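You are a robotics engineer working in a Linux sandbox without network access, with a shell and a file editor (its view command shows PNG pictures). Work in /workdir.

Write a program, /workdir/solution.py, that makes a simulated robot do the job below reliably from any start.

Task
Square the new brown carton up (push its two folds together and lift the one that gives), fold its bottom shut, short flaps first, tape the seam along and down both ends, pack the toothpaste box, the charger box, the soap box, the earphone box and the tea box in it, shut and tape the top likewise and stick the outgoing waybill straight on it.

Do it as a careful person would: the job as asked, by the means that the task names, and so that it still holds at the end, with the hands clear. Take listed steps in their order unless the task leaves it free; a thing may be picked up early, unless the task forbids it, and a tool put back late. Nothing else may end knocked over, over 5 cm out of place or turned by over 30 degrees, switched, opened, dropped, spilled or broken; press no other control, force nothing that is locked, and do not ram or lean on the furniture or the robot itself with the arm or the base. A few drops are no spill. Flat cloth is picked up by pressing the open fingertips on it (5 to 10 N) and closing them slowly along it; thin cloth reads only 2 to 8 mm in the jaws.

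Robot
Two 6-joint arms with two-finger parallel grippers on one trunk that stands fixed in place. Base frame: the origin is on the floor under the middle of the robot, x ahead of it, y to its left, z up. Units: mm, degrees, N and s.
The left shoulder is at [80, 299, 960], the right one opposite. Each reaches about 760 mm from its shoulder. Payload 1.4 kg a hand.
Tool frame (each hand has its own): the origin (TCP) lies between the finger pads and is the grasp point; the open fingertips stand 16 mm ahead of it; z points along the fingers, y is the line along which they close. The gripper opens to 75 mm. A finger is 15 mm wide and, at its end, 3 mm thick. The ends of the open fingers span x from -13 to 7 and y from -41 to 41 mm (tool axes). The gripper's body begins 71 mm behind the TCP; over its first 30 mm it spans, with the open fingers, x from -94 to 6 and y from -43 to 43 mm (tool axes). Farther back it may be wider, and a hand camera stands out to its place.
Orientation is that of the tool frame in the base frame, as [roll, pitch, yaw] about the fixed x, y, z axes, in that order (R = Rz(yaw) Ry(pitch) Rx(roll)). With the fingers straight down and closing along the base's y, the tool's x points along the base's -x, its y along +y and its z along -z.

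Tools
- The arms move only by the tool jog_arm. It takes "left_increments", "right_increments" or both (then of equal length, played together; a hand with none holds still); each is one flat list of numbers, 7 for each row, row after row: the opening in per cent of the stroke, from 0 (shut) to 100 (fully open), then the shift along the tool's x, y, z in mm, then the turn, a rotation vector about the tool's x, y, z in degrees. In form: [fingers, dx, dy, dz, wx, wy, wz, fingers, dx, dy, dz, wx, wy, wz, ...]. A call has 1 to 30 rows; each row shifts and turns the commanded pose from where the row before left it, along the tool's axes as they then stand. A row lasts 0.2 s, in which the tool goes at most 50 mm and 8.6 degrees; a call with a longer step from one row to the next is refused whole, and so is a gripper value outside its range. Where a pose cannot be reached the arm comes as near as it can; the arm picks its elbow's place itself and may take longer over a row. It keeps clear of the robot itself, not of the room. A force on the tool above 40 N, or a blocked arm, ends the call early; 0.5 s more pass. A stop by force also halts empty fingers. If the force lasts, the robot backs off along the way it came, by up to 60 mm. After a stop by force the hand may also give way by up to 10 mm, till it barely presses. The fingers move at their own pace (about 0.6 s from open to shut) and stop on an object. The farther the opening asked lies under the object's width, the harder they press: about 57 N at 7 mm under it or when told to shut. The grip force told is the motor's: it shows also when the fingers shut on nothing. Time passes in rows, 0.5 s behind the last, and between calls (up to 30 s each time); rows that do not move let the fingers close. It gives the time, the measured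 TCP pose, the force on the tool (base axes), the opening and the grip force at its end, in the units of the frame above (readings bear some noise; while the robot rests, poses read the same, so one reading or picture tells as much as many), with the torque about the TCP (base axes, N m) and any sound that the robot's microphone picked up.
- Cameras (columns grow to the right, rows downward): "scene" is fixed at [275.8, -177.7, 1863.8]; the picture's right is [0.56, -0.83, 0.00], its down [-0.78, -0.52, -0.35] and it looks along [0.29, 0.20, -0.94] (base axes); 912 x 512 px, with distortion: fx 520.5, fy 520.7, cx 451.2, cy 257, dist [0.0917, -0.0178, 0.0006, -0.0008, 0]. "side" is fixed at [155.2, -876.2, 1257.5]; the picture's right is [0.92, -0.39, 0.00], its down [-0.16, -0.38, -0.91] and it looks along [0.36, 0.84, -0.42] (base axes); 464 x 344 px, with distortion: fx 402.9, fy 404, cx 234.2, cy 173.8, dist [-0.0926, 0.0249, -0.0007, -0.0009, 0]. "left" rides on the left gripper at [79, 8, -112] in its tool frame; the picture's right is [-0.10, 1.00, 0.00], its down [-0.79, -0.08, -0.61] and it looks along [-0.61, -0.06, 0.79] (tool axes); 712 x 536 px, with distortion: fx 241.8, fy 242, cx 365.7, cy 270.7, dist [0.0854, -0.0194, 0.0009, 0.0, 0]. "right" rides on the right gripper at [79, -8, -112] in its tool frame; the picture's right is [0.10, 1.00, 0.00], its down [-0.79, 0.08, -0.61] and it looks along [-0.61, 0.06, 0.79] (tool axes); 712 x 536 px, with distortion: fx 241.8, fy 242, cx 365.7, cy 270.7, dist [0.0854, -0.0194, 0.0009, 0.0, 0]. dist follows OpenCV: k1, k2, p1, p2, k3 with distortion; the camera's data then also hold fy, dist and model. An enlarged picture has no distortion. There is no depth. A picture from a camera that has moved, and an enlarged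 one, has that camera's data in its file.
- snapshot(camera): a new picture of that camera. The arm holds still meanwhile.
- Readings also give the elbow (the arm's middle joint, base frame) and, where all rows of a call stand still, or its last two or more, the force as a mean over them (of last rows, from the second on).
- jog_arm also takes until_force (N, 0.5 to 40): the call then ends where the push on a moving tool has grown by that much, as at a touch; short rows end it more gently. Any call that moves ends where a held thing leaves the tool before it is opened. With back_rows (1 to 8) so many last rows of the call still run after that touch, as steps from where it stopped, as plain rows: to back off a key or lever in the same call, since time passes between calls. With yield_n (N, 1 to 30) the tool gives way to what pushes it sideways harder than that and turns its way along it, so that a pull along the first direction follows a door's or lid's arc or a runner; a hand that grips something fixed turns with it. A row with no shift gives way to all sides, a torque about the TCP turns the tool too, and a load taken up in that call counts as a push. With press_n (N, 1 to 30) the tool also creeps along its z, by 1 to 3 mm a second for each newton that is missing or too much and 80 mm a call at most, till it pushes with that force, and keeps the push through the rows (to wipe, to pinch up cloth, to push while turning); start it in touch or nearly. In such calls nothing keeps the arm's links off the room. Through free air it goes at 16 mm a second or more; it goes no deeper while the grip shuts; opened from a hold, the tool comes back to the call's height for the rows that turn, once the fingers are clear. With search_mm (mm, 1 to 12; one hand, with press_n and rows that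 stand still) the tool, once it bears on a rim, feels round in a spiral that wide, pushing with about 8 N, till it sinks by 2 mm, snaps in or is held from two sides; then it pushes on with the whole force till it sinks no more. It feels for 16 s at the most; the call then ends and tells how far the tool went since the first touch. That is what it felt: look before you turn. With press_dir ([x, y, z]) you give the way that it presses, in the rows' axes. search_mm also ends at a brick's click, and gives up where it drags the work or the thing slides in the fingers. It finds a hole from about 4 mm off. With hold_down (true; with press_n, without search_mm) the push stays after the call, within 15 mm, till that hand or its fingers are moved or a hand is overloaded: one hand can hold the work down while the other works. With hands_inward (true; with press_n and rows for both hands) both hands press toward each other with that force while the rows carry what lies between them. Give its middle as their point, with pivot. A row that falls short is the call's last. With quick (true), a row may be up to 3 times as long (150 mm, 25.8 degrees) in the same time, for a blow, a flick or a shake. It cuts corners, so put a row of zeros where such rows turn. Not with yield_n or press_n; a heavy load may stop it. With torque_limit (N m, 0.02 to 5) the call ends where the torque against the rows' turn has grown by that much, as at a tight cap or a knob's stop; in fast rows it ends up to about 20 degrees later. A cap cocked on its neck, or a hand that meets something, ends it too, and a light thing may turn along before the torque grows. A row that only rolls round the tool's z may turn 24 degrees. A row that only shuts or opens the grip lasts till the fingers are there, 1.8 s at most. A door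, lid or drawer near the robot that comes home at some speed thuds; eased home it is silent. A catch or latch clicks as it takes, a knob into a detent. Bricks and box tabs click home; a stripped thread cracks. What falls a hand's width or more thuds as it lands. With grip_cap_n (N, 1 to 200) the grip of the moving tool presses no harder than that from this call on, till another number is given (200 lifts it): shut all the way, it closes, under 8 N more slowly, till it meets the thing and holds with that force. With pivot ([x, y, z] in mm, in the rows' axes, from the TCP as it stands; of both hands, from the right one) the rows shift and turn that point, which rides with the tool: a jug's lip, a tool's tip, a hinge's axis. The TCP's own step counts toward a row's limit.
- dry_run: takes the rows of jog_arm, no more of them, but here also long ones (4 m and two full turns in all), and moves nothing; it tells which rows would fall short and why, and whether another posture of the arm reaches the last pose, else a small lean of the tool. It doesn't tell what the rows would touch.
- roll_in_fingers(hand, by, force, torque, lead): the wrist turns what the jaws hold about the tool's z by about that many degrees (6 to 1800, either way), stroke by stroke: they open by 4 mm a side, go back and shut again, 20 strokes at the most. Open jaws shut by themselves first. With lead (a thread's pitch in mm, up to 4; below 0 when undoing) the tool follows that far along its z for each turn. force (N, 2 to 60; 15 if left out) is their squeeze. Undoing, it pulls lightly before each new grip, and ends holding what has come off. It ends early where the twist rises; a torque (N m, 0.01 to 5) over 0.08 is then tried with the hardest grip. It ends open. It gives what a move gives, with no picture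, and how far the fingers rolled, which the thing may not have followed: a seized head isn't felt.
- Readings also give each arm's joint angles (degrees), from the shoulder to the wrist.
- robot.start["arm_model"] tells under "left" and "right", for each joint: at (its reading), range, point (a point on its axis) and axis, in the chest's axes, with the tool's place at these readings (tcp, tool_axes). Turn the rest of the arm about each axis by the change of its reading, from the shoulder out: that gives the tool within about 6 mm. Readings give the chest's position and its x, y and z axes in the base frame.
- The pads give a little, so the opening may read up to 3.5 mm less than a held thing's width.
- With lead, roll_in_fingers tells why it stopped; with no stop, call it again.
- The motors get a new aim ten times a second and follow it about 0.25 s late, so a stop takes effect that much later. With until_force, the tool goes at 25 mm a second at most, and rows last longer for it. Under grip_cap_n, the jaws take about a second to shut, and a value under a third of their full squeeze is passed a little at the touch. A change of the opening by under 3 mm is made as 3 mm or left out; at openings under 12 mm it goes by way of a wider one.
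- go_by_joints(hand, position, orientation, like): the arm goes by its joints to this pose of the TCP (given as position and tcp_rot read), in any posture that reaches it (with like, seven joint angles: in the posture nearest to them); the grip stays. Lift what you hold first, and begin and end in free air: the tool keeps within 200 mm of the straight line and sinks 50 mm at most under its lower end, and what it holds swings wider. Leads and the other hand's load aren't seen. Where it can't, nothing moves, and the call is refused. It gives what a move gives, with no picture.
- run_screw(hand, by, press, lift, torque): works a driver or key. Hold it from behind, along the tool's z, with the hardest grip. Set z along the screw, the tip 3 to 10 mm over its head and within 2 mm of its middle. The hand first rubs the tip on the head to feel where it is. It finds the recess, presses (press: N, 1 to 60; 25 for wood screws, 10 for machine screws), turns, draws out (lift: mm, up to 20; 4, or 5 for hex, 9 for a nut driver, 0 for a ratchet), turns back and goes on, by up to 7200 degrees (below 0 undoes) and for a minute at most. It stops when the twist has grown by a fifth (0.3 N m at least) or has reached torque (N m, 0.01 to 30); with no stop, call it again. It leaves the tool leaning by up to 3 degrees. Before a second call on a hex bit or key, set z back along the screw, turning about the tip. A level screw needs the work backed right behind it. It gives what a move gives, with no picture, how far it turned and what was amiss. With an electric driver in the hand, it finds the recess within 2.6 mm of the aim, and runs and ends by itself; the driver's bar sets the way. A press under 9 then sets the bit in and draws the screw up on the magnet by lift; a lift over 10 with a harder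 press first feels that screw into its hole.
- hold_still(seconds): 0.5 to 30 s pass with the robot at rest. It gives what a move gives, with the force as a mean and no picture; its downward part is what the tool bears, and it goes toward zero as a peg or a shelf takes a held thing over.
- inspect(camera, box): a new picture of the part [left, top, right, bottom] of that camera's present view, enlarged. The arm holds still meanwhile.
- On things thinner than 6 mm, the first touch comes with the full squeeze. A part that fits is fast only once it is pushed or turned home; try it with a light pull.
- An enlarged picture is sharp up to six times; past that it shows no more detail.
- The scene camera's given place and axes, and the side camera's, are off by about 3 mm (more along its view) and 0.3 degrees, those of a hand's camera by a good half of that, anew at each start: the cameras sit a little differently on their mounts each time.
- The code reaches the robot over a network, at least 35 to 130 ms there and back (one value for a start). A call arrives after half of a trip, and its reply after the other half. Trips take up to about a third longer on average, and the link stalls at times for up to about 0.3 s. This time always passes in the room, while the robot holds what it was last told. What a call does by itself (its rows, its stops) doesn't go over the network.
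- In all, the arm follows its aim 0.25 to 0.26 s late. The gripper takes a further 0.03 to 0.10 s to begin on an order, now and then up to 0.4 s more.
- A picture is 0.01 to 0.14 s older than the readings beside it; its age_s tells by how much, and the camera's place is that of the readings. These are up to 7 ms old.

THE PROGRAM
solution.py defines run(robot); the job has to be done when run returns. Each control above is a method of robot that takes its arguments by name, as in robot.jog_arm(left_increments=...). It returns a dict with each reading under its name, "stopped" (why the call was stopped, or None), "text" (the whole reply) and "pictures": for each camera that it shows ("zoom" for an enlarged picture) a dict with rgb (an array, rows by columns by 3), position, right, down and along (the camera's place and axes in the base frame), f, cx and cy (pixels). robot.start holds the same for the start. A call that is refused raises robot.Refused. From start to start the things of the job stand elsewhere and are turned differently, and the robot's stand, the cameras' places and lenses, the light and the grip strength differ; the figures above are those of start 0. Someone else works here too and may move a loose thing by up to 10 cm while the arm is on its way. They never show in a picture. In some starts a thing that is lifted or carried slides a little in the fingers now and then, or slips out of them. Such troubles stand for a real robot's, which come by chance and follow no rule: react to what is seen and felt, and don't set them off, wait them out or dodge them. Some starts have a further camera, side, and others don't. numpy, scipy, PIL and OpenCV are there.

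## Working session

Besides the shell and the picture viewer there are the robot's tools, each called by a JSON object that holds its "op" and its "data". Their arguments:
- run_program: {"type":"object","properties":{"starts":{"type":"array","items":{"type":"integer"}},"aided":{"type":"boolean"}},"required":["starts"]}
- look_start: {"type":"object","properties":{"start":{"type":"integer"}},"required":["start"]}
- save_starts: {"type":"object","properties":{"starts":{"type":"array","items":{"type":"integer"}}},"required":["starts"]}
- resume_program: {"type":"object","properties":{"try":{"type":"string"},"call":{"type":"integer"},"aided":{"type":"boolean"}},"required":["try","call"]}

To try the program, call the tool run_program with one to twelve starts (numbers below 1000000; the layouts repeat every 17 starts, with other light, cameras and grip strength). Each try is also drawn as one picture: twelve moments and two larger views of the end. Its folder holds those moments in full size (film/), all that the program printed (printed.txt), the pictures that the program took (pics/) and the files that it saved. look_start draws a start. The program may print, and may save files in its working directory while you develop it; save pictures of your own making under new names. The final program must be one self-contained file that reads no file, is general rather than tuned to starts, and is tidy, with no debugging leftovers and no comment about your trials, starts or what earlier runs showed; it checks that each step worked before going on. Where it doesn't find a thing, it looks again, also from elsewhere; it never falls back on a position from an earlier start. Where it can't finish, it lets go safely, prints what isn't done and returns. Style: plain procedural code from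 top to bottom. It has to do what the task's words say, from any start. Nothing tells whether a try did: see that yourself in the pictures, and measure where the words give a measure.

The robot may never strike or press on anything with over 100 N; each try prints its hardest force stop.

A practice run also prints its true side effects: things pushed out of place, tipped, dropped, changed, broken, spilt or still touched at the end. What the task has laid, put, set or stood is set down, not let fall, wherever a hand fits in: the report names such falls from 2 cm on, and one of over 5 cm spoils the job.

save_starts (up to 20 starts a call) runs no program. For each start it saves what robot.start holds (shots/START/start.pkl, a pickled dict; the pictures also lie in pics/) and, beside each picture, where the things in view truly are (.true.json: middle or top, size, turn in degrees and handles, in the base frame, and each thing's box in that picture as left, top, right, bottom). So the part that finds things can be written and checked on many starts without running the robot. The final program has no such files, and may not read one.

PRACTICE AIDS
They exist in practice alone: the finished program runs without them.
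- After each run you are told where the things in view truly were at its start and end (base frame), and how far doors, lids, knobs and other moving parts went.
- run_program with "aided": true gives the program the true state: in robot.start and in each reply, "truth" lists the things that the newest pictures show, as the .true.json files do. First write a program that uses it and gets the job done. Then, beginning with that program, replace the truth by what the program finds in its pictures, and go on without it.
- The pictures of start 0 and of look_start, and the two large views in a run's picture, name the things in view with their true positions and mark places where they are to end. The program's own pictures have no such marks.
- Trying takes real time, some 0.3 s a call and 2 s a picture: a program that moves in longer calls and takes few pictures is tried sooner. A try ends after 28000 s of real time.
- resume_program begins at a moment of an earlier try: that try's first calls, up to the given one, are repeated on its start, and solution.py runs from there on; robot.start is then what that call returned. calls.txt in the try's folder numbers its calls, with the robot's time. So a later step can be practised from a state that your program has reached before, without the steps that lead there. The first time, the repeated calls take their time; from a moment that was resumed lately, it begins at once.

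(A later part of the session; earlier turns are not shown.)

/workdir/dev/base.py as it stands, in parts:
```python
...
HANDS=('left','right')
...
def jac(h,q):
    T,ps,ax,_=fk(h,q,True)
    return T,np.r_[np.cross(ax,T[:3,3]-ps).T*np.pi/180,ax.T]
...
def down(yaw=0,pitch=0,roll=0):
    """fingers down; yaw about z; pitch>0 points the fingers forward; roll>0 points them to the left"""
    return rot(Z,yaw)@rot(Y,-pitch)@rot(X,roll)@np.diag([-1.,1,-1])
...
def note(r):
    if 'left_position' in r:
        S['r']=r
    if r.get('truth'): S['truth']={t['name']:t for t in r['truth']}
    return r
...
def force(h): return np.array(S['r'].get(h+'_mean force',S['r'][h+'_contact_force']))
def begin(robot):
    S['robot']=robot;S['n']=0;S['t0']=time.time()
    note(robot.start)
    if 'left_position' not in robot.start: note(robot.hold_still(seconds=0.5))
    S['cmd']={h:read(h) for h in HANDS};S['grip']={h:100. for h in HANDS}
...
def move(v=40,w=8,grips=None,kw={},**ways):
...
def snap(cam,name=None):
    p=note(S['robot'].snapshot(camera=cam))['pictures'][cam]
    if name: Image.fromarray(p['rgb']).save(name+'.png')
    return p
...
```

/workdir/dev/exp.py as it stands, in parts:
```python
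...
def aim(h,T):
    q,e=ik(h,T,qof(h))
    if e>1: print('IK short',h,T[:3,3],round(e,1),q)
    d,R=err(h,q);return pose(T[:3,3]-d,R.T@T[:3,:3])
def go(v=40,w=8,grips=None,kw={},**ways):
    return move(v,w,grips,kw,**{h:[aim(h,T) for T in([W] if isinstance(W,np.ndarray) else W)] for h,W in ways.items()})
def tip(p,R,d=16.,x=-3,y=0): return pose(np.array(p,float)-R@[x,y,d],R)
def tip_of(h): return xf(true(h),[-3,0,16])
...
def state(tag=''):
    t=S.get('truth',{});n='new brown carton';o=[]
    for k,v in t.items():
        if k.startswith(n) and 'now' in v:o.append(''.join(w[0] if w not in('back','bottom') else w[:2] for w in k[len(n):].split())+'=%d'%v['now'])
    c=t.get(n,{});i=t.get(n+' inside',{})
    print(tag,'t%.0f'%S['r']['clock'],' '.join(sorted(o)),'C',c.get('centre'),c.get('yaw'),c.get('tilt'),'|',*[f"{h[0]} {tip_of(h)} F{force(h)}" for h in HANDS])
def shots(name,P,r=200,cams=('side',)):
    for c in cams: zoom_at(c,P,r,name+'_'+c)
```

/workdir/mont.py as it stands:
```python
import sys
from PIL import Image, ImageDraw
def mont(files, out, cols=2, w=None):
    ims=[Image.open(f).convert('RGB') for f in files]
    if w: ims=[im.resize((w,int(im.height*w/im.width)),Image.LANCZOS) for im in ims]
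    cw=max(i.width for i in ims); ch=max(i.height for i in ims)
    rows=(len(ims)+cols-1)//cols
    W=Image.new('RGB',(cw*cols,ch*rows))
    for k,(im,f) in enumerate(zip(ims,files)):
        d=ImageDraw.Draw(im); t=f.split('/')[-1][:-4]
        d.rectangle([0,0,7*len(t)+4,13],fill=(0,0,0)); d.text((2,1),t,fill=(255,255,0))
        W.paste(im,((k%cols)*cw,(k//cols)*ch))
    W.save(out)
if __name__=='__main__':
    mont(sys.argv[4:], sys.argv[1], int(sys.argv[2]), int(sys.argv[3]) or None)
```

```bash
cd /workdir; R=$(ls -d runs/*|tail -1); head -16 $R/printed.txt | cut -c1-200; python3 mont.py view/a.png 3 600 $R/a_side.png $R/b_side.png $R/c30_side.png $R/c90_side.png $R/d_side.png $R/a_scene.png
```

```text
above t2 babof=0 baw=178 fbof=0 lbof=0 lw=2 rbof=0 rw=2 C [500.0, 110.0, 752.0] -90.0 0 | l [470.5 237.2 831.6] F[-5.7 -0.5  0.6] r [ 469.  -161.3  829.8] F[-3.1  0.1  1.9]
 t4 babof=0 baw=178 fbof=0 lbof=0 lw=2 rbof=0 rw=2 C [500.0, 110.0, 752.0] -90.0 0 | l [477.5 235.7 771. ] F[-0.1  1.3  1.9] r [ 478.6 -160.9  771.3] F[-3.1  0.2  2.4]
z758 t5 babof=0 baw=178 fbof=0 lbof=0 lw=2 rbof=0 rw=2 C [500.0, 110.0, 752.0] -90.0 0 | l [477.5 235.5 764.4] F[0.7 0.2 2.1] r [ 478.  -161.2  763.4] F[1.3 0.5 1.3]
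[array([ 0.3,  1. ,  0.1, -0.6, -0.3,  0.5]), array([-0.2,  0.9,  0. , -0.1, -0.8, -0.5])]
z753 t6 babof=0 baw=178 fbof=0 lbof=0 lw=2 rbof=0 rw=2 C [500.0, 110.0, 752.0] -90.0 0 | l [477.4 235.8 759.2] F[0.2 0.2 2.1] r [ 478.4 -161.5  759.5] F[-0.6  0.3  2.3]
[array([ 0.3,  1. ,  0. , -0.5, -0.3,  0.5]), array([-0.2,  1. ,  0.1, -0.3, -0.8, -0.5])]
z749 t6 babof=0 baw=178 fbof=0 lbof=0 lw=2 rbof=0 rw=2 C [500.0, 110.0, 752.0] -90.0 0 | l [477.5 235.4 754.5] F[0.5 0.7 2.5] r [ 478.9 -161.6  754.9] F[0.4 1.2 1.2]
[array([ 0.3,  0.9,  0.1, -0.4, -0.3,  0.4]), array([-0.2,  0.9,  0.2, -0.1, -0.8, -0.5])]
z745 t7 babof=0 baw=178 fbof=0 lbof=0 lw=2 rbof=0 rw=2 C [500.0, 110.0, 752.0] -90.0 0 | l [477.  235.5 750.8] F[-2.9  0.6  3.3] r [ 478.4 -161.6  753.3] F[1.2 0.  1.9]
[array([ 0.3,  0.8,  0.2, -0.8, -0.3,  0.5]), array([-0.2,  1.3,  0.1, -0.4, -0.8, -0.5])]
push8 t9 babof=0 baw=178 fbof=0 lbof=0 lw=2 rbof=0 rw=2 C [500.0, 110.0, 752.0] -90.0 0 | l [475.6 225.8 751.7] F[ 1.1 -0.4  0.7] r [ 477.5 -157.7  753.8] F[ 0.7 -0.9  0.1]
[array([ 0.2,  0.1,  0.5, -0.7, -0. ,  0.3]), array([ 0.4,  0.7, -0.1, -0.2, -0.4,  0.4])] [[0.01, 0.01, -0.04], [-0.03, -0.02, 0.03]]
push16 t10 babof=0 baw=178 fbof=0 lbof=0 lw=2 rbof=0 rw=2 C [500.0, 111.0, 752.0] -90.0 0 | l [476.2 219.6 751. ] F[2.8 2.1 0.7] r [ 476.1 -149.1  754.1] F[ 0.2 -1.5  0.3]
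[array([ 0.5, -0.1,  0.6, -0.8,  0. ,  0.7]), array([ 0.3,  0.7, -0.2, -0.2, -0.2,  0.3])] [[-0.04, 0.02, -0.05], [-0.01, 0.09, 0.05]]
push24 t11 babof=0 baw=178 fbof=0 lbof=0 lw=2 rbof=0 rw=2 C [500.0, 111.0, 752.0] -90.0 0 | l [476.5 219.1 751.1] F[3.  4.4 1.1] r [ 476.  -148.1  753.7] F[-0.7 -5.   1.8]
[array([ 1.4, -0.2,  0.9, -1.4, -0.1,  0.9]), array([ 1.1,  1. , -0.3, -0.9, -0.6,  0.8])] [[-0.05, 0.02, -0.04], [0.03, -0.08, 0.06]]
```

View /workdir/view/a.png

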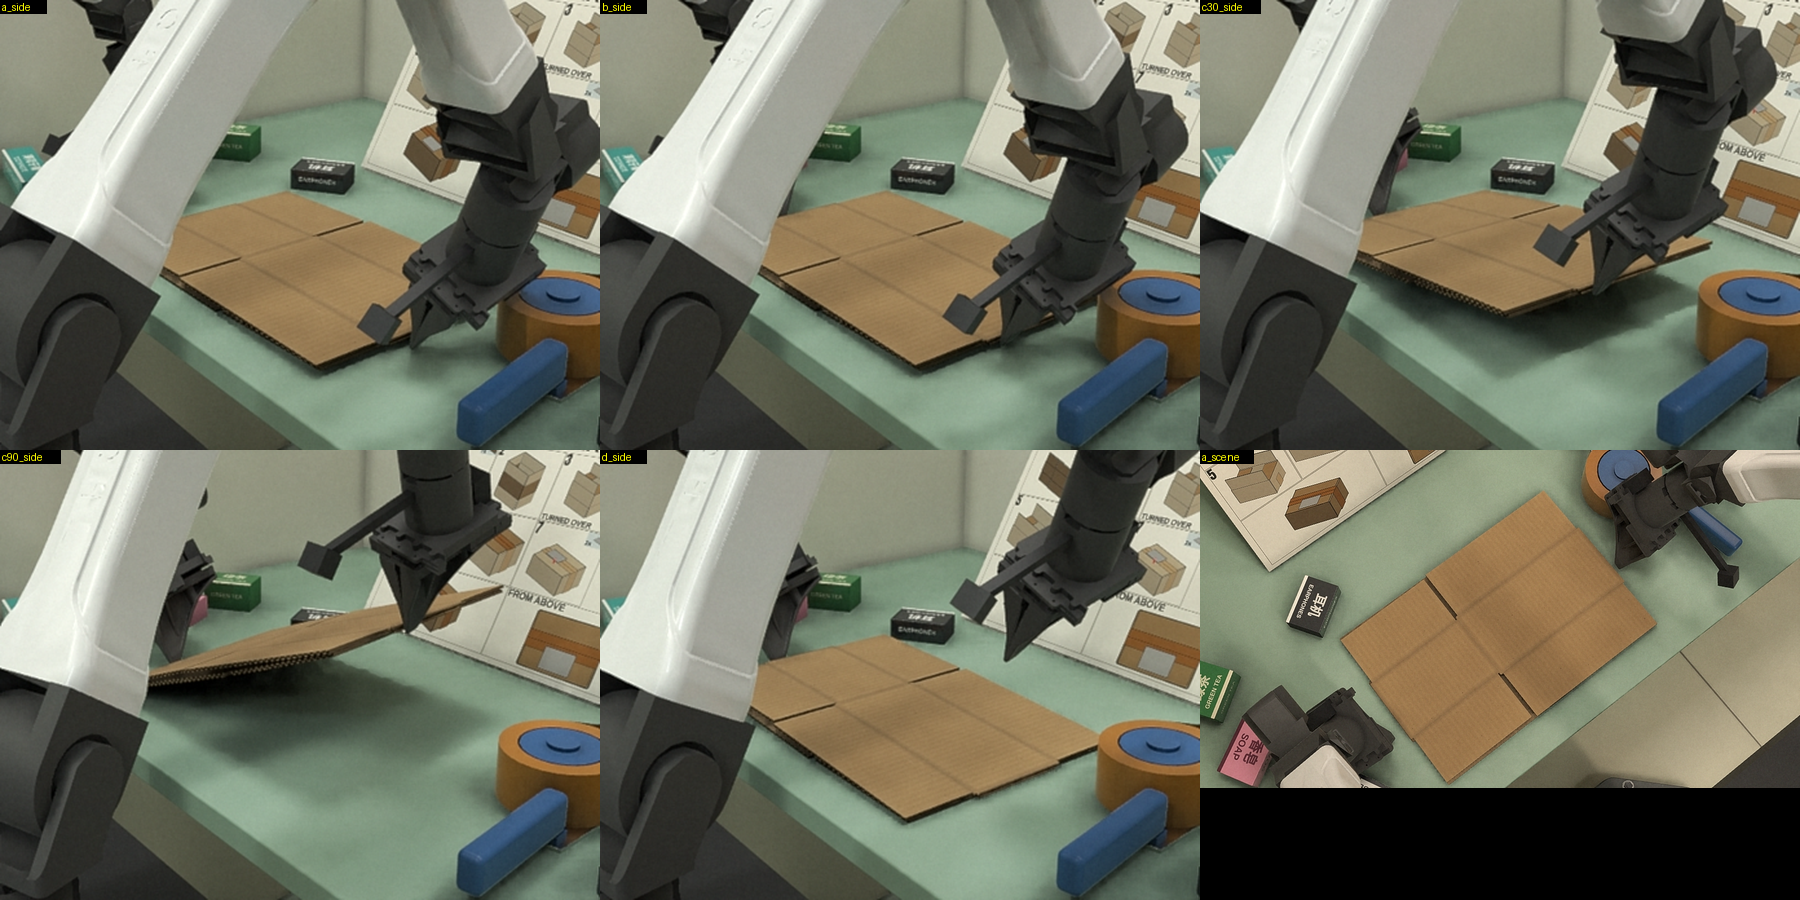

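```bash
cd /workdir; sed -i "s/+'=%d'%v\['now'\])/+'=%g'%v['now'])/" dev/exp.py; cat > solution.py <<'EOF'
import sys; sys.path.insert(0,'/workdir/dev')
from exp import *
LOG=[]
def log():
    for h in HANDS: LOG.append((h,qof(h),ik(h,S['cmd'][h],qof(h))[0],force(h),np.array(S['r'][h+'_wrist_torque'])))
def run(robot):
    begin(robot)
    x=490
    for tl,tr in((30,5),(5,5),(45,35)):
        RL,RR=down(0,15,-tl),down(0,15,tr)
        t=S['truth'].get('new brown carton');yl=t['centre'][1]+110 if t else 220;yr=yl-370
        go(left=tip([x,yl+15,830],RL),right=tip([x,yr-12,830],RR),grips={'left':0,'right':0})
        go(v=15,left=tip([x,yl+12,765],RL),right=tip([x,yr-12,765],RR))
        go(v=5,left=tip([x,yl+12,745],RL),right=tip([x,yr-12,745],RR));state('tilts %d %d'%(tl,tr))
        for d,z in((10,750),(20,750),(30,760),(40,765),(50,765),(60,765),(70,765),(80,765),(90,765)):
            r=go(v=5,left=tip([x,yl-d,748],RL),right=tip([x,yr+d,z],RR));state('push%d'%d);log()
            lw=S['truth'].get('new brown carton left wall',{}).get('now',0)
            if r['stopped'] or lw>6 or abs(force('left')[1])>33 or abs(force('right')[1])>33:break
        shots('b%d'%tl,[500,35,800],230)
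        if lw>6: break
        go(v=10,left=tip([x,yl+12,752],RL),right=tip([x,yr-12,752],RR));snap('scene')
    pickle.dump(LOG,open('log.pkl','wb'))
EOF
```

```text
(no output)
```

{"op": "run_program", "data": {"starts": [16], "aided": true}}

```text
start 16: the program ran to its end; ended at 54 s after 45 calls; force stops 0; side effects: send gun is still touched; picture: runs/008_start16/film.png
truly, at the start (base frame, mm): new brown carton middle [500.0, 110.0, 752.0], turned -90.0 degrees; toothpaste box middle [378.0, 442.0, 767.0], turned -103.0 degrees; new brown carton inside top [455.0, 110.0, 828.0], turned -90.0 degrees; charger box middle [420.0, 312.0, 767.0], turned 28.0 degrees; soap box middle [568.0, 400.0, 765.0], turned 120.0 degrees; earphone box middle [683.0, 219.0, 764.0], turned 124.0 degrees; tea box middle [666.0, 398.0, 770.0], turned -55.0 degrees; outgoing waybill middle [490.0, -405.0, 825.0], turned -90.0 degrees; new brown carton back bottom flap middle [411.0, -40.0, 761.0], turned to 0.0 degrees (shut 90.0, open 0.0); new brown carton left bottom flap middle [415.0, 145.0, 758.0], turned to 0.0 degrees (shut 90.0, open 0.0); new brown carton right bottom flap middle [415.0, -75.0, 754.0], turned to -0.0 degrees (shut 90.0, open 0.0); new brown carton front bottom flap middle [411.0, 110.0, 752.0], turned to 0.0 degrees (shut 90.0, open 0.0); new brown carton left wall middle [500.0, 145.0, 758.0], turned to 2.0 degrees (shut 90.0, open 0.0); new brown carton back wall middle [500.0, -40.0, 761.0], turned to 178.0 degrees (shut 90.0, open 0.0); new brown carton right wall middle [500.0, -75.0, 754.0], turned to 2.0 degrees (shut 90.0, open 0.0); door lever middle [189.0, 572.0, 1021.0], turned to -0.0 degrees (shut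 0.0, open 40.0)
truly, at the end (base frame, mm): new brown carton middle [500.0, 109.0, 752.0], turned -95.0 degrees; toothpaste box middle [378.0, 442.0, 767.0], turned -103.0 degrees; new brown carton inside top [455.0, 112.0, 828.0], turned -95.0 degrees; charger box middle [420.0, 312.0, 767.0], turned 28.0 degrees; soap box middle [568.0, 400.0, 765.0], turned 120.0 degrees; earphone box middle [683.0, 219.0, 764.0], turned 124.0 degrees; tea box middle [666.0, 398.0, 770.0], turned -55.0 degrees; outgoing waybill middle [490.0, -405.0, 825.0], turned -90.0 degrees; new brown carton right wall middle [485.0, -76.0, 754.0], turned to 2.0 degrees (shut 90.0, open 0.0); new brown carton left wall middle [503.0, 144.0, 758.0], turned to 2.0 degrees (shut 90.0, open 0.0); new brown carton left bottom flap middle [418.0, 151.0, 758.0], turned to 0.0 degrees (shut 90.0, open 0.0); blue tape gun middle [535.0, -256.0, 779.0], turned 10.0 degrees; new brown carton right top flap middle [570.0, -82.0, 754.0], turned to -0.0 degrees (shut 90.0, open 0.0); new brown carton back wall middle [488.0, -41.0, 761.0], turned to 178.0 degrees (shut 90.0, open 0.0); new brown carton right bottom flap middle [401.0, -69.0, 754.0], turned to -0.0 degrees (shut 90.0, open 0.0); new brown carton front bottom flap middle [411.0, 116.0, 752.0], turned to 0.0 degrees (shut 90.0, open 0.0)
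truly, parts that move: new brown carton back bottom flap turns from 90 (shut) to 0 (open) degrees: 0 at the start, 0 to 0 on the way, 0 at the end; new brown carton left bottom flap turns from 90 (shut) to 0 (open) degrees: 0 at the start, 0 to 0 on the way, 0 at the end; new brown carton right bottom flap turns from 90 (shut) to 0 (open) degrees: -0 at the start, -0 to -0 on the way, -0 at the end; new brown carton front bottom flap turns from 90 (shut) to 0 (open) degrees: 0 at the start, 0 to 0 on the way, 0 at the end; new brown carton left wall turns from 90 (shut) to 0 (open) degrees: 2 at the start, 2 to 2 on the way, 2 at the end; new brown carton back wall turns from 90 (shut) to 0 (open) degrees: 178 at the start, 178 to 178 on the way, 178 at the end; new brown carton right wall turns from 90 (shut) to 0 (open) degrees: 2 at the start, 2 to 2 on the way, 2 at the end; door lever turns from 0 (shut) to 40 (open) degrees: -0 at the start, -0 to -0 on the way, -0 at the end
5 -150.2  760. ] F[ -2.  -10.8   0.6]
push60 t29 baw=178 lbof=0 ltf=0 lw=2 rbof=-0 rtf=-0 rw=2 C [496.0, 107.0, 753.0] -93.0 1 | l [491.2 215.6 750.2] F[-4.8 11.2  1.9] r [ 486.  -150.4  758.5] F[ -5.9 -12.    1. ]
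push70 t30 baw=178 lbof=0 ltf=0 lw=2 rbof=-0 rtf=-0 rw=2 C [496.0, 107.0, 753.0] -93.0 1 | l [491.  215.  750.5] F[-4.7 13.1  1.9] r [ 485.4 -150.2  757.8] F[ -5.4 -13.1   0.9]
push80 t31 baw=178 lbof=0 ltf=0 lw=2 rbof=-0 rtf=-0 rw=2 C [496.0, 107.0, 753.0] -93.0 1 | l [491.  214.7 750.5] F[-3.4 15.6  3.5] r [ 484.2 -150.   756.8] F[ -4.4 -15.   -0.1]
push90 t32 baw=178 lbof=0 ltf=0 lw=2 rbof=-0 rtf=-0 rw=2 C [496.0, 107.0, 752.0] -93.0 0 | l [491.  214.3 750.5] F[-4.9 16.   2.8] r [ 483.4 -149.7  755.6] F[ -4.1 -17.2   0.2]
tilts 45 35 t40 baw=178 lbof=0 ltf=0 lw=2 rbof=-0 rtf=-0 rw=2 C [495.0, 107.0, 752.0] -93.0 0 | l [492.9 231.1 752.1] F[-2.   0.8  3.9] r [ 495.7 -159.6  759.4] F[-2.1  0.3  5.4]
push10 t42 baw=178 lbof=0 ltf=0 lw=2 rbof=-0 rtf=-0 rw=2 C [494.0, 115.0, 752.0] -92.0 0 | l [496.7 223.  752.2] F[3.1 6.3 2.4] r [ 495.9 -145.3  757.1] F[ 3.7 -1.4  1.3]
push20 t43 baw=178 lbof=0 ltf=0 lw=2 rbof=-0 rtf=-0 rw=2 C [494.0, 114.0, 752.0] -92.0 0 | l [497.1 221.5 752. ] F[2.3 9.7 3.5] r [ 497.2 -144.8  753.2] F[-2.1 -3.7  4. ]
push30 t44 baw=178 lbof=0 ltf=0 lw=2 rbof=-0 rtf=-0 rw=2 C [494.0, 114.0, 752.0] -92.0 0 | l [497.2 220.7 751.6] F[ 2.3 13.1  6.2] r [ 497.3 -144.2  754. ] F[-0.6 -7.1  2.1]
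push40 t45 baw=178 lbof=0 ltf=0 lw=2 rbof=-0 rtf=-0 rw=2 C [502.0, 111.0, 752.0] -94.0 0 | l [507.1 217.2 751.8] F[ 2.1 14.1  5.7] r [ 497.9 -146.2  754.1] F[-1.  -9.4  3.2]
push50 t46 baw=178 lbof=0 ltf=0 lw=2 rbof=-0 rtf=-0 rw=2 C [502.0, 111.0, 752.0] -94.0 0 | l [507.3 216.4 751.6] F[ 1.1 16.3  8.3] r [ 498.2 -145.6  753.9] F[ -1.6 -11.6   3.1]
push60 t48 baw=178 lbof=0 ltf=0 lw=2 rbof=-0 rtf=-0 rw=2 C [502.0, 111.0, 752.0] -94.0 0 | l [507.8 215.3 751.5] F[-0.1 18.5  9.8] r [ 498.4 -145.   753.4] F[ -3.3 -14.4   5.4]
push70 t49 baw=178 lbof=0 ltf=0 lw=2 rbof=-0 rtf=-0 rw=2 C [503.0, 110.0, 752.0] -94.0 0 | l [508.7 214.4 751.4] F[-2.6 21.6 11.2] r [ 498.3 -144.3  753.3] F[ -4.1 -16.1   7.5]
push80 t50 baw=178 lbof=0 ltf=0 lw=2 rbof=-0 rtf=-0 rw=2 C [507.0, 110.0, 752.0] -94.0 0 | l [513.2 213.5 751.1] F[-3.  22.9 12.1] r [ 498.6 -143.8  753.2] F[ -5.2 -17.7   7. ]
push90 t51 baw=178 lbof=0 ltf=0 lw=2 rbof=-0 rtf=-0 rw=2 C [514.0, 110.0, 752.0] -96.0 0 | l [522.5 212.7 751.3] F[-2.7 23.1 12.6] r [ 498.6 -143.1  752.9] F[ -5.5 -20.2   9. ]
```

```bash
cd /workdir; R=$(ls -d runs/*|tail -1); cat $R/printed.txt | sed 's/[a-z]*of=[-0-9.]* //g;s/[a-z]*tf=[-0-9.]* //g' | cut -c1-200
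```

```text
tilts 30 5 t6 baw=178 lw=2 rw=2 C [500.0, 110.0, 752.0] -90.0 0 | l [492.1 235.5 751. ] F[-1.4  0.6  1.3] r [ 493.8 -160.9  753.3] F[-1.8  0.2  2.4]
push10 t7 baw=178 lw=2 rw=2 C [500.0, 111.0, 752.0] -90.0 0 | l [493.5 219.6 751. ] F[2.2 2.8 2. ] r [ 491.1 -149.2  752.8] F[-3.6 -3.2  0.8]
push20 t8 baw=178 lw=2 rw=2 C [500.0, 111.0, 752.0] -90.0 0 | l [493.5 218.6 750.9] F[1.1 6.8 5. ] r [ 490.5 -148.6  752.5] F[-7.2 -5.5  2.6]
push30 t9 baw=178 lw=2 rw=2 C [499.0, 111.0, 753.0] -91.0 1 | l [493.3 217.9 750.7] F[0.6 8.3 5.2] r [ 486.1 -148.1  756.7] F[-3.5 -7.  -0.5]
push40 t10 baw=178 lw=2 rw=2 C [499.0, 111.0, 754.0] -91.0 1 | l [493.3 217.1 750.4] F[-0.2 11.1  8.1] r [ 486.  -147.7  761. ] F[-4.5 -8.9  0.4]
push50 t11 baw=178 lw=2 rw=2 C [499.0, 111.0, 754.0] -91.0 1 | l [493.5 216.9 750.2] F[ 0.7 13.   8.5] r [ 484.4 -147.4  761. ] F[ -5.9 -11.3  -0.1]
push60 t12 baw=178 lw=2 rw=2 C [499.0, 111.0, 754.0] -91.0 1 | l [493.4 216.1 750.1] F[-1.6 14.8 10.5] r [ 484.1 -147.1  761.3] F[ -5.5 -12.5   0.4]
push70 t13 baw=178 lw=2 rw=2 C [499.0, 110.0, 753.0] -91.0 1 | l [493.3 215.2 750. ] F[-2.  16.7  9.9] r [ 483.5 -146.9  758.1] F[ -6.4 -13.7   0.6]
push80 t14 baw=178 lw=2 rw=2 C [498.0, 110.0, 753.0] -91.0 1 | l [493.4 214.7 750. ] F[-3.9 17.6 13.2] r [ 483.  -146.8  758.3] F[ -3.5 -14.5   0.5]
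push90 t15 baw=178 lw=2 rw=2 C [498.0, 110.0, 753.0] -91.0 1 | l [493.5 214.1 749.5] F[-4.6 19.3 14.3] r [ 481.7 -146.6  758. ] F[ -5.7 -17.    0.2]
tilts 5 5 t22 baw=178 lw=2 rw=2 C [497.0, 108.0, 752.0] -92.0 0 | l [493.7 230.2 751.4] F[0.9 0.2 1.6] r [ 492.8 -159.2  753.1] F[ 0.6 -0.5  2.5]
push10 t24 baw=178 lw=2 rw=2 C [497.0, 108.0, 752.0] -92.0 0 | l [491.4 218.3 750.1] F[-4.1  2.9  2.1] r [ 491.7 -151.8  752.5] F[-5.2 -4.6  0.3]
push20 t25 baw=178 lw=2 rw=2 C [497.0, 108.0, 752.0] -92.0 0 | l [491.2 217.6 750.2] F[-5.   4.6  2.3] r [ 491.6 -151.3  752.3] F[-4.7 -6.9  1.7]
push30 t26 baw=178 lw=2 rw=2 C [497.0, 108.0, 753.0] -93.0 1 | l [491.6 217.3 750.4] F[0.1 5.1 2. ] r [ 489.1 -150.7  756.7] F[-1.4 -5.  -1.3]
push40 t27 baw=178 lw=2 rw=2 C [497.0, 108.0, 754.0] -93.0 1 | l [491.5 216.7 750.3] F[-3.   7.9  4. ] r [ 488.2 -150.4  761.7] F[-6.3 -8.8 -0.7]
push50 t28 baw=178 lw=2 rw=2 C [497.0, 108.0, 754.0] -93.0 1 | l [491.4 216.3 750.3] F[-4.6 10.   1.3] r [ 487.5 -150.2  760. ] F[ -2.  -10.8   0.6]
push60 t29 baw=178 lw=2 rw=2 C [496.0, 107.0, 753.0] -93.0 1 | l [491.2 215.6 750.2] F[-4.8 11.2  1.9] r [ 486.  -150.4  758.5] F[ -5.9 -12.    1. ]
push70 t30 baw=178 lw=2 rw=2 C [496.0, 107.0, 753.0] -93.0 1 | l [491.  215.  750.5] F[-4.7 13.1  1.9] r [ 485.4 -150.2  757.8] F[ -5.4 -13.1   0.9]
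push80 t31 baw=178 lw=2 rw=2 C [496.0, 107.0, 753.0] -93.0 1 | l [491.  214.7 750.5] F[-3.4 15.6  3.5] r [ 484.2 -150.   756.8] F[ -4.4 -15.   -0.1]
push90 t32 baw=178 lw=2 rw=2 C [496.0, 107.0, 752.0] -93.0 0 | l [491.  214.3 750.5] F[-4.9 16.   2.8] r [ 483.4 -149.7  755.6] F[ -4.1 -17.2   0.2]
tilts 45 35 t40 baw=178 lw=2 rw=2 C [495.0, 107.0, 752.0] -93.0 0 | l [492.9 231.1 752.1] F[-2.   0.8  3.9] r [ 495.7 -159.6  759.4] F[-2.1  0.3  5.4]
push10 t42 baw=178 lw=2 rw=2 C [494.0, 115.0, 752.0] -92.0 0 | l [496.7 223.  752.2] F[3.1 6.3 2.4] r [ 495.9 -145.3  757.1] F[ 3.7 -1.4  1.3]
push20 t43 baw=178 lw=2 rw=2 C [494.0, 114.0, 752.0] -92.0 0 | l [497.1 221.5 752. ] F[2.3 9.7 3.5] r [ 497.2 -144.8  753.2] F[-2.1 -3.7  4. ]
push30 t44 baw=178 lw=2 rw=2 C [494.0, 114.0, 752.0] -92.0 0 | l [497.2 220.7 751.6] F[ 2.3 13.1  6.2] r [ 497.3 -144.2  754. ] F[-0.6 -7.1  2.1]
push40 t45 baw=178 lw=2 rw=2 C [502.0, 111.0, 752.0] -94.0 0 | l [507.1 217.2 751.8] F[ 2.1 14.1  5.7] r [ 497.9 -146.2  754.1] F[-1.  -9.4  3.2]
push50 t46 baw=178 lw=2 rw=2 C [502.0, 111.0, 752.0] -94.0 0 | l [507.3 216.4 751.6] F[ 1.1 16.3  8.3] r [ 498.2 -145.6  753.9] F[ -1.6 -11.6   3.1]
push60 t48 baw=178 lw=2 rw=2 C [502.0, 111.0, 752.0] -94.0 0 | l [507.8 215.3 751.5] F[-0.1 18.5  9.8] r [ 498.4 -145.   753.4] F[ -3.3 -14.4   5.4]
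push70 t49 baw=178 lw=2 rw=2 C [503.0, 110.0, 752.0] -94.0 0 | l [508.7 214.4 751.4] F[-2.6 21.6 11.2] r [ 498.3 -144.3  753.3] F[ -4.1 -16.1   7.5]
push80 t50 baw=178 lw=2 rw=2 C [507.0, 110.0, 752.0] -94.0 0 | l [513.2 213.5 751.1] F[-3.  22.9 12.1] r [ 498.6 -143.8  753.2] F[ -5.2 -17.7   7. ]
push90 t51 baw=178 lw=2 rw=2 C [514.0, 110.0, 752.0] -96.0 0 | l [522.5 212.7 751.3] F[-2.7 23.1 12.6] r [ 498.6 -143.1  752.9] F[ -5.5 -20.2   9. ]
```

```bash
cd /workdir; cat > an7.py <<'EOF'
import sys; sys.path.insert(0,'dev')
from vis import *
np.set_printoptions(precision=2)
L=pickle.load(open('runs/008_start16/log.pkl','rb'))
for h in HANDS:
    A=[];B=[]
    for hh,q,qc,F,M in L:
        if hh!=h: continue
        T,J=jac(h,q);tau=-(J[:3].T*180/np.pi/1000@F+J[3:].T@M)
        A.append(np.radians(qc-q));B.append(tau)
    A=np.array(A);B=np.array(B)
    print(h,'kp',(A*B).sum(0)/(A*A).sum(0),'res',np.std(B-A*((A*B).sum(0)/(A*A).sum(0)),0),'max deg',np.degrees(np.abs(A).max(0)))
EOF
python3 an7.py
```

```text
left kp [ 78.79 109.22  89.78   6.9   12.32  11.42] res [0.35 1.47 0.44 0.86 0.24 0.07] max deg [ 7.59  2.71  1.85  7.15 13.17  4.63]
right kp [ 78.43   7.13 113.58  22.61  11.67  11.83] res [0.3  1.31 0.83 0.73 0.15 0.06] max deg [ 5.81  1.5   2.07  7.34 11.86  4.37]
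```

```bash
cd /workdir
cat >> dev/exp.py <<'EOF'
KP=np.array([80,80,80,10,10,10.])
def push(h,T,F,at=(-3,0,16),M=(0,0,0)):
    """command that holds the true pose T while the tool point `at` exerts force F on the room"""
    A=aim(h,T);q,e=ik(h,A,qof(h));_,J=jac(h,q);F=np.array(F,float)
    tau=J[:3].T@F*180/np.pi/1000+J[3:].T@(np.cross(A[:3,:3]@np.array(at)/1000,F)+M)
    return fk(h,q+np.degrees(tau/KP))
def brief(tag):
    t=S['truth'];g=lambda n:t.get('new brown carton '+n,{}).get('now');c=t.get('new brown carton',{})
    print(tag,'lw',g('left wall') or g('right wall'),c.get('centre'),c.get('yaw'),c.get('tilt'),*[f"{h[0]} {tip_of(h)} F{force(h)}" for h in HANDS])
    return g('left wall') or g('right wall') or 0
EOF
cat > solution.py <<'EOF'
import sys; sys.path.insert(0,'/workdir/dev')
from exp import *
def run(robot):
    begin(robot)
    x=480
    for tl,tr,lift in((30,20,0),(30,20,25),(10,10,25)):
        RL,RR=down(0,15,-tl),down(0,15,tr)
        t=S['truth'].get('new brown carton');yl=t['centre'][1]+110 if t else 220;yr=yl-370
        go(left=tip([x,yl+15,830],RL),right=tip([x,yr-12,830],RR),grips={'left':0,'right':0})
        go(v=15,left=tip([x,yl+12,765],RL),right=tip([x,yr-12,765],RR))
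        go(v=5,left=tip([x,yl+12,745],RL),right=tip([x,yr-12,745],RR));brief('tilts %d %d'%(tl,tr))
        for F,z in((3,0),(8,0),(12,lift),(20,lift),(26,lift),(31,lift),(35,lift),(38,lift)):
            r=move(v=10,w=3,left=push('left',tip([x,yl,749],RL),[0,-F,0]),right=push('right',tip([x,yr,752+z],RR),[0,F,0]))
            lw=brief('F%d'%F)
            if r['stopped'] or lw>6:break
        shots('b%d_%d'%(tl,lift),[500,35,800],230)
        if lw>6 or r['stopped']: break
        go(v=15,left=tip([x,yl,752],RL),right=tip([x,yr,752],RR))
        go(v=10,left=tip([x,yl+12,752],RL),right=tip([x,yr-12,752],RR));snap('scene')
EOF
```

```text
(no output)
```

{"op": "run_program", "data": {"starts": [16], "aided": true}}

```text
start 16: the program ran to its end; ended at 14 s after 11 calls; force stops 0; side effects: send carton is still touched; send carton right is still touched; send carton left is still touched; picture: runs/009_start16/film.png
truly, at the start (base frame, mm): new brown carton middle [500.0, 110.0, 752.0], turned -90.0 degrees; toothpaste box middle [378.0, 442.0, 767.0], turned -103.0 degrees; new brown carton inside top [455.0, 110.0, 828.0], turned -90.0 degrees; charger box middle [420.0, 312.0, 767.0], turned 28.0 degrees; soap box middle [568.0, 400.0, 765.0], turned 120.0 degrees; earphone box middle [683.0, 219.0, 764.0], turned 124.0 degrees; tea box middle [666.0, 398.0, 770.0], turned -55.0 degrees; outgoing waybill middle [490.0, -405.0, 825.0], turned -90.0 degrees; new brown carton back bottom flap middle [411.0, -40.0, 761.0], turned to 0.0 degrees (shut 90.0, open 0.0); new brown carton left bottom flap middle [415.0, 145.0, 758.0], turned to 0.0 degrees (shut 90.0, open 0.0); new brown carton right bottom flap middle [415.0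, -75.0, 754.0], turned to -0.0 degrees (shut 90.0, open 0.0); new brown carton front bottom flap middle [411.0, 110.0, 752.0], turned to 0.0 degrees (shut 90.0, open 0.0); new brown carton left wall middle [500.0, 145.0, 758.0], turned to 2.0 degrees (shut 90.0, open 0.0); new brown carton back wall middle [500.0, -40.0, 761.0], turned to 178.0 degrees (shut 90.0, open 0.0); new brown carton right wall middle [500.0, -75.0, 754.0], turned to 2.0 degrees (shut 90.0, open 0.0); door lever middle [189.0, 572.0, 1021.0], turned to -0.0 degrees (shut 0.0, open 40.0)
truly, at the end (base frame, mm): new brown carton middle [495.0, 109.0, 752.0], turned -90.0 degrees; toothpaste box middle [378.0, 442.0, 767.0], turned -103.0 degrees; new brown carton inside top [451.0, 109.0, 829.0], turned -90.0 degrees; charger box middle [420.0, 312.0, 767.0], turned 28.0 degrees; soap box middle [568.0, 400.0, 765.0], turned 120.0 degrees; earphone box middle [683.0, 219.0, 764.0], turned 124.0 degrees; tea box middle [666.0, 398.0, 770.0], turned -55.0 degrees; outgoing waybill middle [490.0, -405.0, 825.0], turned -90.0 degrees; new brown carton right wall middle [496.0, -76.0, 755.0], turned to 2.0 degrees (shut 90.0, open 0.0); new brown carton left wall middle [495.0, 144.0, 759.0], turned to 2.0 degrees (shut 90.0, open 0.0); new brown carton right bottom flap middle [411.0, -76.0, 755.0], turned to -0.0 degrees (shut 90.0, open 0.0); new brown carton left bottom flap middle [410.0, 144.0, 759.0], turned to 0.0 degrees (shut 90.0, open 0.0); new brown carton back wall middle [496.0, -41.0, 761.0], turned to 178.0 degrees (shut 90.0, open 0.0); blue tape gun middle [534.0, -256.0, 779.0], turned 10.0 degrees; new brown carton back bottom flap middle [407.0, -41.0, 761.0], turned to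 0.0 degrees (shut 90.0, open 0.0); new brown carton left top flap middle [580.0, 144.0, 759.0], turned to 0.0 degrees (shut 90.0, open 0.0)
truly, parts that move: new brown carton back bottom flap turns from 90 (shut) to 0 (open) degrees: 0 at the start, 0 to 0 on the way, 0 at the end; new brown carton left bottom flap turns from 90 (shut) to 0 (open) degrees: 0 at the start, 0 to 0 on the way, 0 at the end; new brown carton right bottom flap turns from 90 (shut) to 0 (open) degrees: -0 at the start, -0 to -0 on the way, -0 at the end; new brown carton front bottom flap turns from 90 (shut) to 0 (open) degrees: 0 at the start, 0 to 0 on the way, 0 at the end; new brown carton left wall turns from 90 (shut) to 0 (open) degrees: 2 at the start, 2 to 2 on the way, 2 at the end; new brown carton back wall turns from 90 (shut) to 0 (open) degrees: 178 at the start, 178 to 178 on the way, 178 at the end; new brown carton right wall turns from 90 (shut) to 0 (open) degrees: 2 at the start, 2 to 2 on the way, 2 at the end; door lever turns from 0 (shut) to 40 (open) degrees: -0 at the start, -0 to -0 on the way, -0 at the end
tilts 30 20 lw 2.0 [500.0, 110.0, 752.0] -90.0 0 l [482.9 235.6 752.2] F[ 0.7 -0.1  2.1] r [ 484.5 -161.   752.3] F[-1.5  0.3  3.6]
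F3 lw 2.0 [499.0, 110.0, 752.0] -90.0 0 l [478.9 218.7 751.9] F[ 4.1  3.6 -0.9] r [ 481.1 -148.1  754.8] F[-1.  -4.  -1.4]
F8 lw 2.0 [495.0, 111.0, 752.0] -89.0 0 l [478.8 216.8 752. ] F[-2.   8.4 -0.4] r [ 480.5 -146.2  754.8] F[-0.5 -7.9  0.2]
F12 lw 2.0 [496.0, 110.0, 752.0] -89.0 0 l [478.1 215.6 752.1] F[-8.4  9.7  1.8] r [ 480.  -145.2  755. ] F[  1.4 -11.8   0.6]
F20 lw 2.0 [496.0, 110.0, 752.0] -89.0 0 l [477.7 212.9 752.6] F[-2.7 18.1 -0.5] r [ 479.7 -142.3  755.6] F[  0.2 -19.5  -0.1]
F26 lw 2.0 [496.0, 110.0, 752.0] -89.0 0 l [477.5 211.  753.4] F[ 0.6 25.4  0.2] r [ 479.4 -140.1  756.5] F[  1.4 -24.2  -0.9]
F31 lw 2.0 [497.0, 110.0, 752.0] -90.0 0 l [477.9 209.5 753.6] F[ 2.6 28.6 -0.2] r [ 479.2 -138.4  756.7] F[ -0.5 -29.8  -0.4]
STOPPED stopped in row 2 (right hand): the arm was blocked; the commanded pose is now the measured one
F35 lw 2.0 [495.0, 109.0, 752.0] -90.0 0 l [479.6 217.3 751. ] F[ 0.2  1.2 -0.6] r [ 476.5 -150.4  752.7] F[-0.9 -2.2 -0.2]
```

```bash
cd /workdir; cat > solution.py <<'EOF'
import sys; sys.path.insert(0,'/workdir/dev')
from exp import *
def run(robot):
    begin(robot)
    x=485
    for tl,tr,lift in((30,20,20),(30,0,20),(10,30,20),(45,30,40),(5,0,8)):
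        RL,RR=down(0,15,-tl),down(0,15,tr)
        t=S['truth'].get('new brown carton');yl=t['centre'][1]+110 if t else 220;yr=yl-370
        go(left=tip([x,yl+15,790],RL),right=tip([x,yr-10,790],RR),grips={'left':0,'right':0})
        go(v=10,left=tip([x,yl+12,745],RL),right=tip([x,yr-10,745],RR));brief('tilts %d %d'%(tl,tr))
        for F,z in((3,0),(8,0),(12,lift),(22,lift),(30,lift)):
            r=move(v=10,w=3,left=push('left',tip([x,yl,746],RL),[0,-F,0]),right=push('right',tip([x,yr,749+z],RR),[0,F,0]))
            if F>10:lw=brief('F%d'%F)
            else: lw=0
            if r['stopped'] or lw>6:break
        shots('b%d_%d'%(tl,tr),[500,35,800],230)
        if lw>6 or r['stopped']: break
        go(v=15,left=tip([x,yl,752],RL),right=tip([x,yr,752],RR))
        go(v=10,left=tip([x,yl+12,752],RL),right=tip([x,yr-10,752],RR));snap('scene')
EOF
```

```text
(no output)
```

{"op": "run_program", "data": {"starts": [16], "aided": true}}

```text
start 16: the program ran to its end; ended at 26 s after 19 calls; force stops 0; side effects: send carton is still touched; send carton back is still touched; send carton left is still touched; picture: runs/010_start16/film.png
truly, at the start (base frame, mm): new brown carton middle [500.0, 110.0, 752.0], turned -90.0 degrees; toothpaste box middle [378.0, 442.0, 767.0], turned -103.0 degrees; new brown carton inside top [455.0, 110.0, 828.0], turned -90.0 degrees; charger box middle [420.0, 312.0, 767.0], turned 28.0 degrees; soap box middle [568.0, 400.0, 765.0], turned 120.0 degrees; earphone box middle [683.0, 219.0, 764.0], turned 124.0 degrees; tea box middle [666.0, 398.0, 770.0], turned -55.0 degrees; outgoing waybill middle [490.0, -405.0, 825.0], turned -90.0 degrees; new brown carton back bottom flap middle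 [411.0, -40.0, 761.0], turned to 0.0 degrees (shut 90.0, open 0.0); new brown carton left bottom flap middle [415.0, 145.0, 758.0], turned to 0.0 degrees (shut 90.0, open 0.0); new brown carton right bottom flap middle [415.0, -75.0, 754.0], turned to -0.0 degrees (shut 90.0, open 0.0); new brown carton front bottom flap middle [411.0, 110.0, 752.0], turned to 0.0 degrees (shut 90.0, open 0.0); new brown carton left wall middle [500.0, 145.0, 758.0], turned to 2.0 degrees (shut 90.0, open 0.0); new brown carton back wall middle [500.0, -40.0, 761.0], turned to 178.0 degrees (shut 90.0, open 0.0); new brown carton right wall middle [500.0, -75.0, 754.0], turned to 2.0 degrees (shut 90.0, open 0.0); door lever middle [189.0, 572.0, 1021.0], turned to -0.0 degrees (shut 0.0, open 40.0)
truly, at the end (base frame, mm): new brown carton middle [490.0, 108.0, 752.0], turned -92.0 degrees; toothpaste box middle [378.0, 442.0, 767.0], turned -103.0 degrees; new brown carton inside top [446.0, 110.0, 828.0], turned -92.0 degrees; charger box middle [420.0, 312.0, 767.0], turned 28.0 degrees; soap box middle [568.0, 400.0, 765.0], turned 120.0 degrees; earphone box middle [683.0, 219.0, 764.0], turned 124.0 degrees; tea box middle [666.0, 398.0, 770.0], turned -55.0 degrees; outgoing waybill middle [490.0, -405.0, 825.0], turned -90.0 degrees; new brown carton right wall middle [485.0, -77.0, 754.0], turned to 2.0 degrees (shut 90.0, open 0.0); new brown carton left wall middle [491.0, 143.0, 758.0], turned to 2.0 degrees (shut 90.0, open 0.0); new brown carton right bottom flap middle [400.0, -74.0, 754.0], turned to -0.0 degrees (shut 90.0, open 0.0); new brown carton left bottom flap middle [407.0, 146.0, 758.0], turned to 0.0 degrees (shut 90.0, open 0.0); new brown carton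 back wall middle [486.0, -42.0, 761.0], turned to 178.0 degrees (shut 90.0, open 0.0); new brown carton left top flap middle [576.0, 141.0, 758.0], turned to 0.0 degrees (shut 90.0, open 0.0); new brown carton right top flap middle [570.0, -79.0, 754.0], turned to -0.0 degrees (shut 90.0, open 0.0); new brown carton back bottom flap middle [397.0, -39.0, 761.0], turned to 0.0 degrees (shut 90.0, open 0.0)
truly, parts that move: new brown carton back bottom flap turns from 90 (shut) to 0 (open) degrees: 0 at the start, 0 to 0 on the way, 0 at the end; new brown carton left bottom flap turns from 90 (shut) to 0 (open) degrees: 0 at the start, 0 to 0 on the way, 0 at the end; new brown carton right bottom flap turns from 90 (shut) to 0 (open) degrees: -0 at the start, -0 to -0 on the way, -0 at the end; new brown carton front bottom flap turns from 90 (shut) to 0 (open) degrees: 0 at the start, 0 to 0 on the way, 0 at the end; new brown carton left wall turns from 90 (shut) to 0 (open) degrees: 2 at the start, 2 to 4.1 on the way, 2 at the end; new brown carton back wall turns from 90 (shut) to 0 (open) degrees: 178 at the start, 175.9 to 178 on the way, 178 at the end; new brown carton right wall turns from 90 (shut) to 0 (open) degrees: 2 at the start, 2 to 4.1 on the way, 2 at the end; door lever turns from 0 (shut) to 40 (open) degrees: -0 at the start, -0 to -0 on the way, -0 at the end
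tilts 30 20 lw 2.0 [500.0, 110.0, 752.0] -90.0 0 l [488.  235.  751.8] F[0.1 1.2 1.9] r [ 488.7 -159.4  752.3] F[-0.1  0.7  2.8]
F12 lw 2.0 [497.0, 108.0, 752.0] -91.0 0 l [486.8 214.  753.1] F[-1.  10.2  1.2] r [ 478.1 -146.5  757. ] F[ 3.7 -9.8 -3.2]
F22 lw 2.0 [497.0, 108.0, 753.0] -91.0 1 l [486.4 210.8 754.3] F[-0.3 19.9  0.1] r [ 476.5 -142.7  761.2] F[  0.7 -21.1  -3.3]
F30 lw 2.0 [495.0, 109.0, 753.0] -91.0 1 l [488.3 208.2 754.7] F[ 0.6 28.   1.7] r [ 474.  -139.9  761.9] F[  3.7 -27.8  -2.9]
tilts 30 0 lw 2.0 [491.0, 109.0, 752.0] -90.0 0 l [487.8 230.8 752. ] F[-0.3  0.6  1.5] r [ 487.1 -161.4  752.9] F[-3.1 -1.9  1.5]
F12 lw 2.0 [490.0, 110.0, 753.0] -91.0 1 l [485.6 215.1 751.6] F[ 1.3 12.   1. ] r [ 478.2 -145.9  758.5] F[ 6.4 -9.6 -3.8]
F22 lw 4.1 [491.0, 110.0, 752.0] -91.0 0 l [486.  212.2 752.4] F[-1.9 20.5  0.3] r [ 477.6 -141.7  759.3] F[ -2.1 -21.5  -0.8]
STOPPED stopped in row 5 (right hand): the arm was blocked; the commanded pose is now the measured one
F30 lw 2.0 [491.0, 110.0, 752.0] -92.0 0 l [488.3 218.7 751.3] F[-1.   0.5  1.1] r [ 470.4 -155.1  759.5] F[-1.7 -0.8  0.3]
```

```bash
cd /workdir; cat > solution.py <<'EOF'
import sys; sys.path.insert(0,'/workdir/dev')
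from exp import *
def run(robot):
    begin(robot)
    x=490
    RL,RR=down(0,15,-35),down(0,15,0)
    yl=220;yr=yl-370
    go(left=tip([x,yl+15,790],RL),right=tip([x,yr-10,790],RR),grips={'left':0,'right':0})
    go(v=10,left=tip([x,yl+12,745],RL),right=tip([x,yr-10,745],RR))
    def at(th,F,lift=0):
        t=np.radians(th)
        return dict(left=push('left',tip([x,yl,746],RL),[0,-F,0]),right=push('right',tip([x,yl-220-150*np.cos(t),749+138*np.sin(t)+lift],RR),[0,F,0]))
    for th,F,lift in((0,3,0),(0,8,0),(0,22,0),(3,22,8),(6,22,12),(10,22,12),(15,18,10),(25,12,8),(40,8,5),(60,6,0),(75,5,0),(90,5,0)):
        r=move(v=10,w=3,**at(th,F,lift));lw=brief('th%d F%d'%(th,F))
        if r['stopped']:return
    shots('a',[500,35,800],230,('side','scene'))
    for th,F in((80,2),(70,0),(50,0)):
        r=move(v=10,w=3,**at(th,F));brief('back%d'%th)
    note(robot.hold_still(seconds=5));brief('wait')
    shots('b',[500,35,800],230,('side','scene'))
EOF
```

```text
(no output)
```

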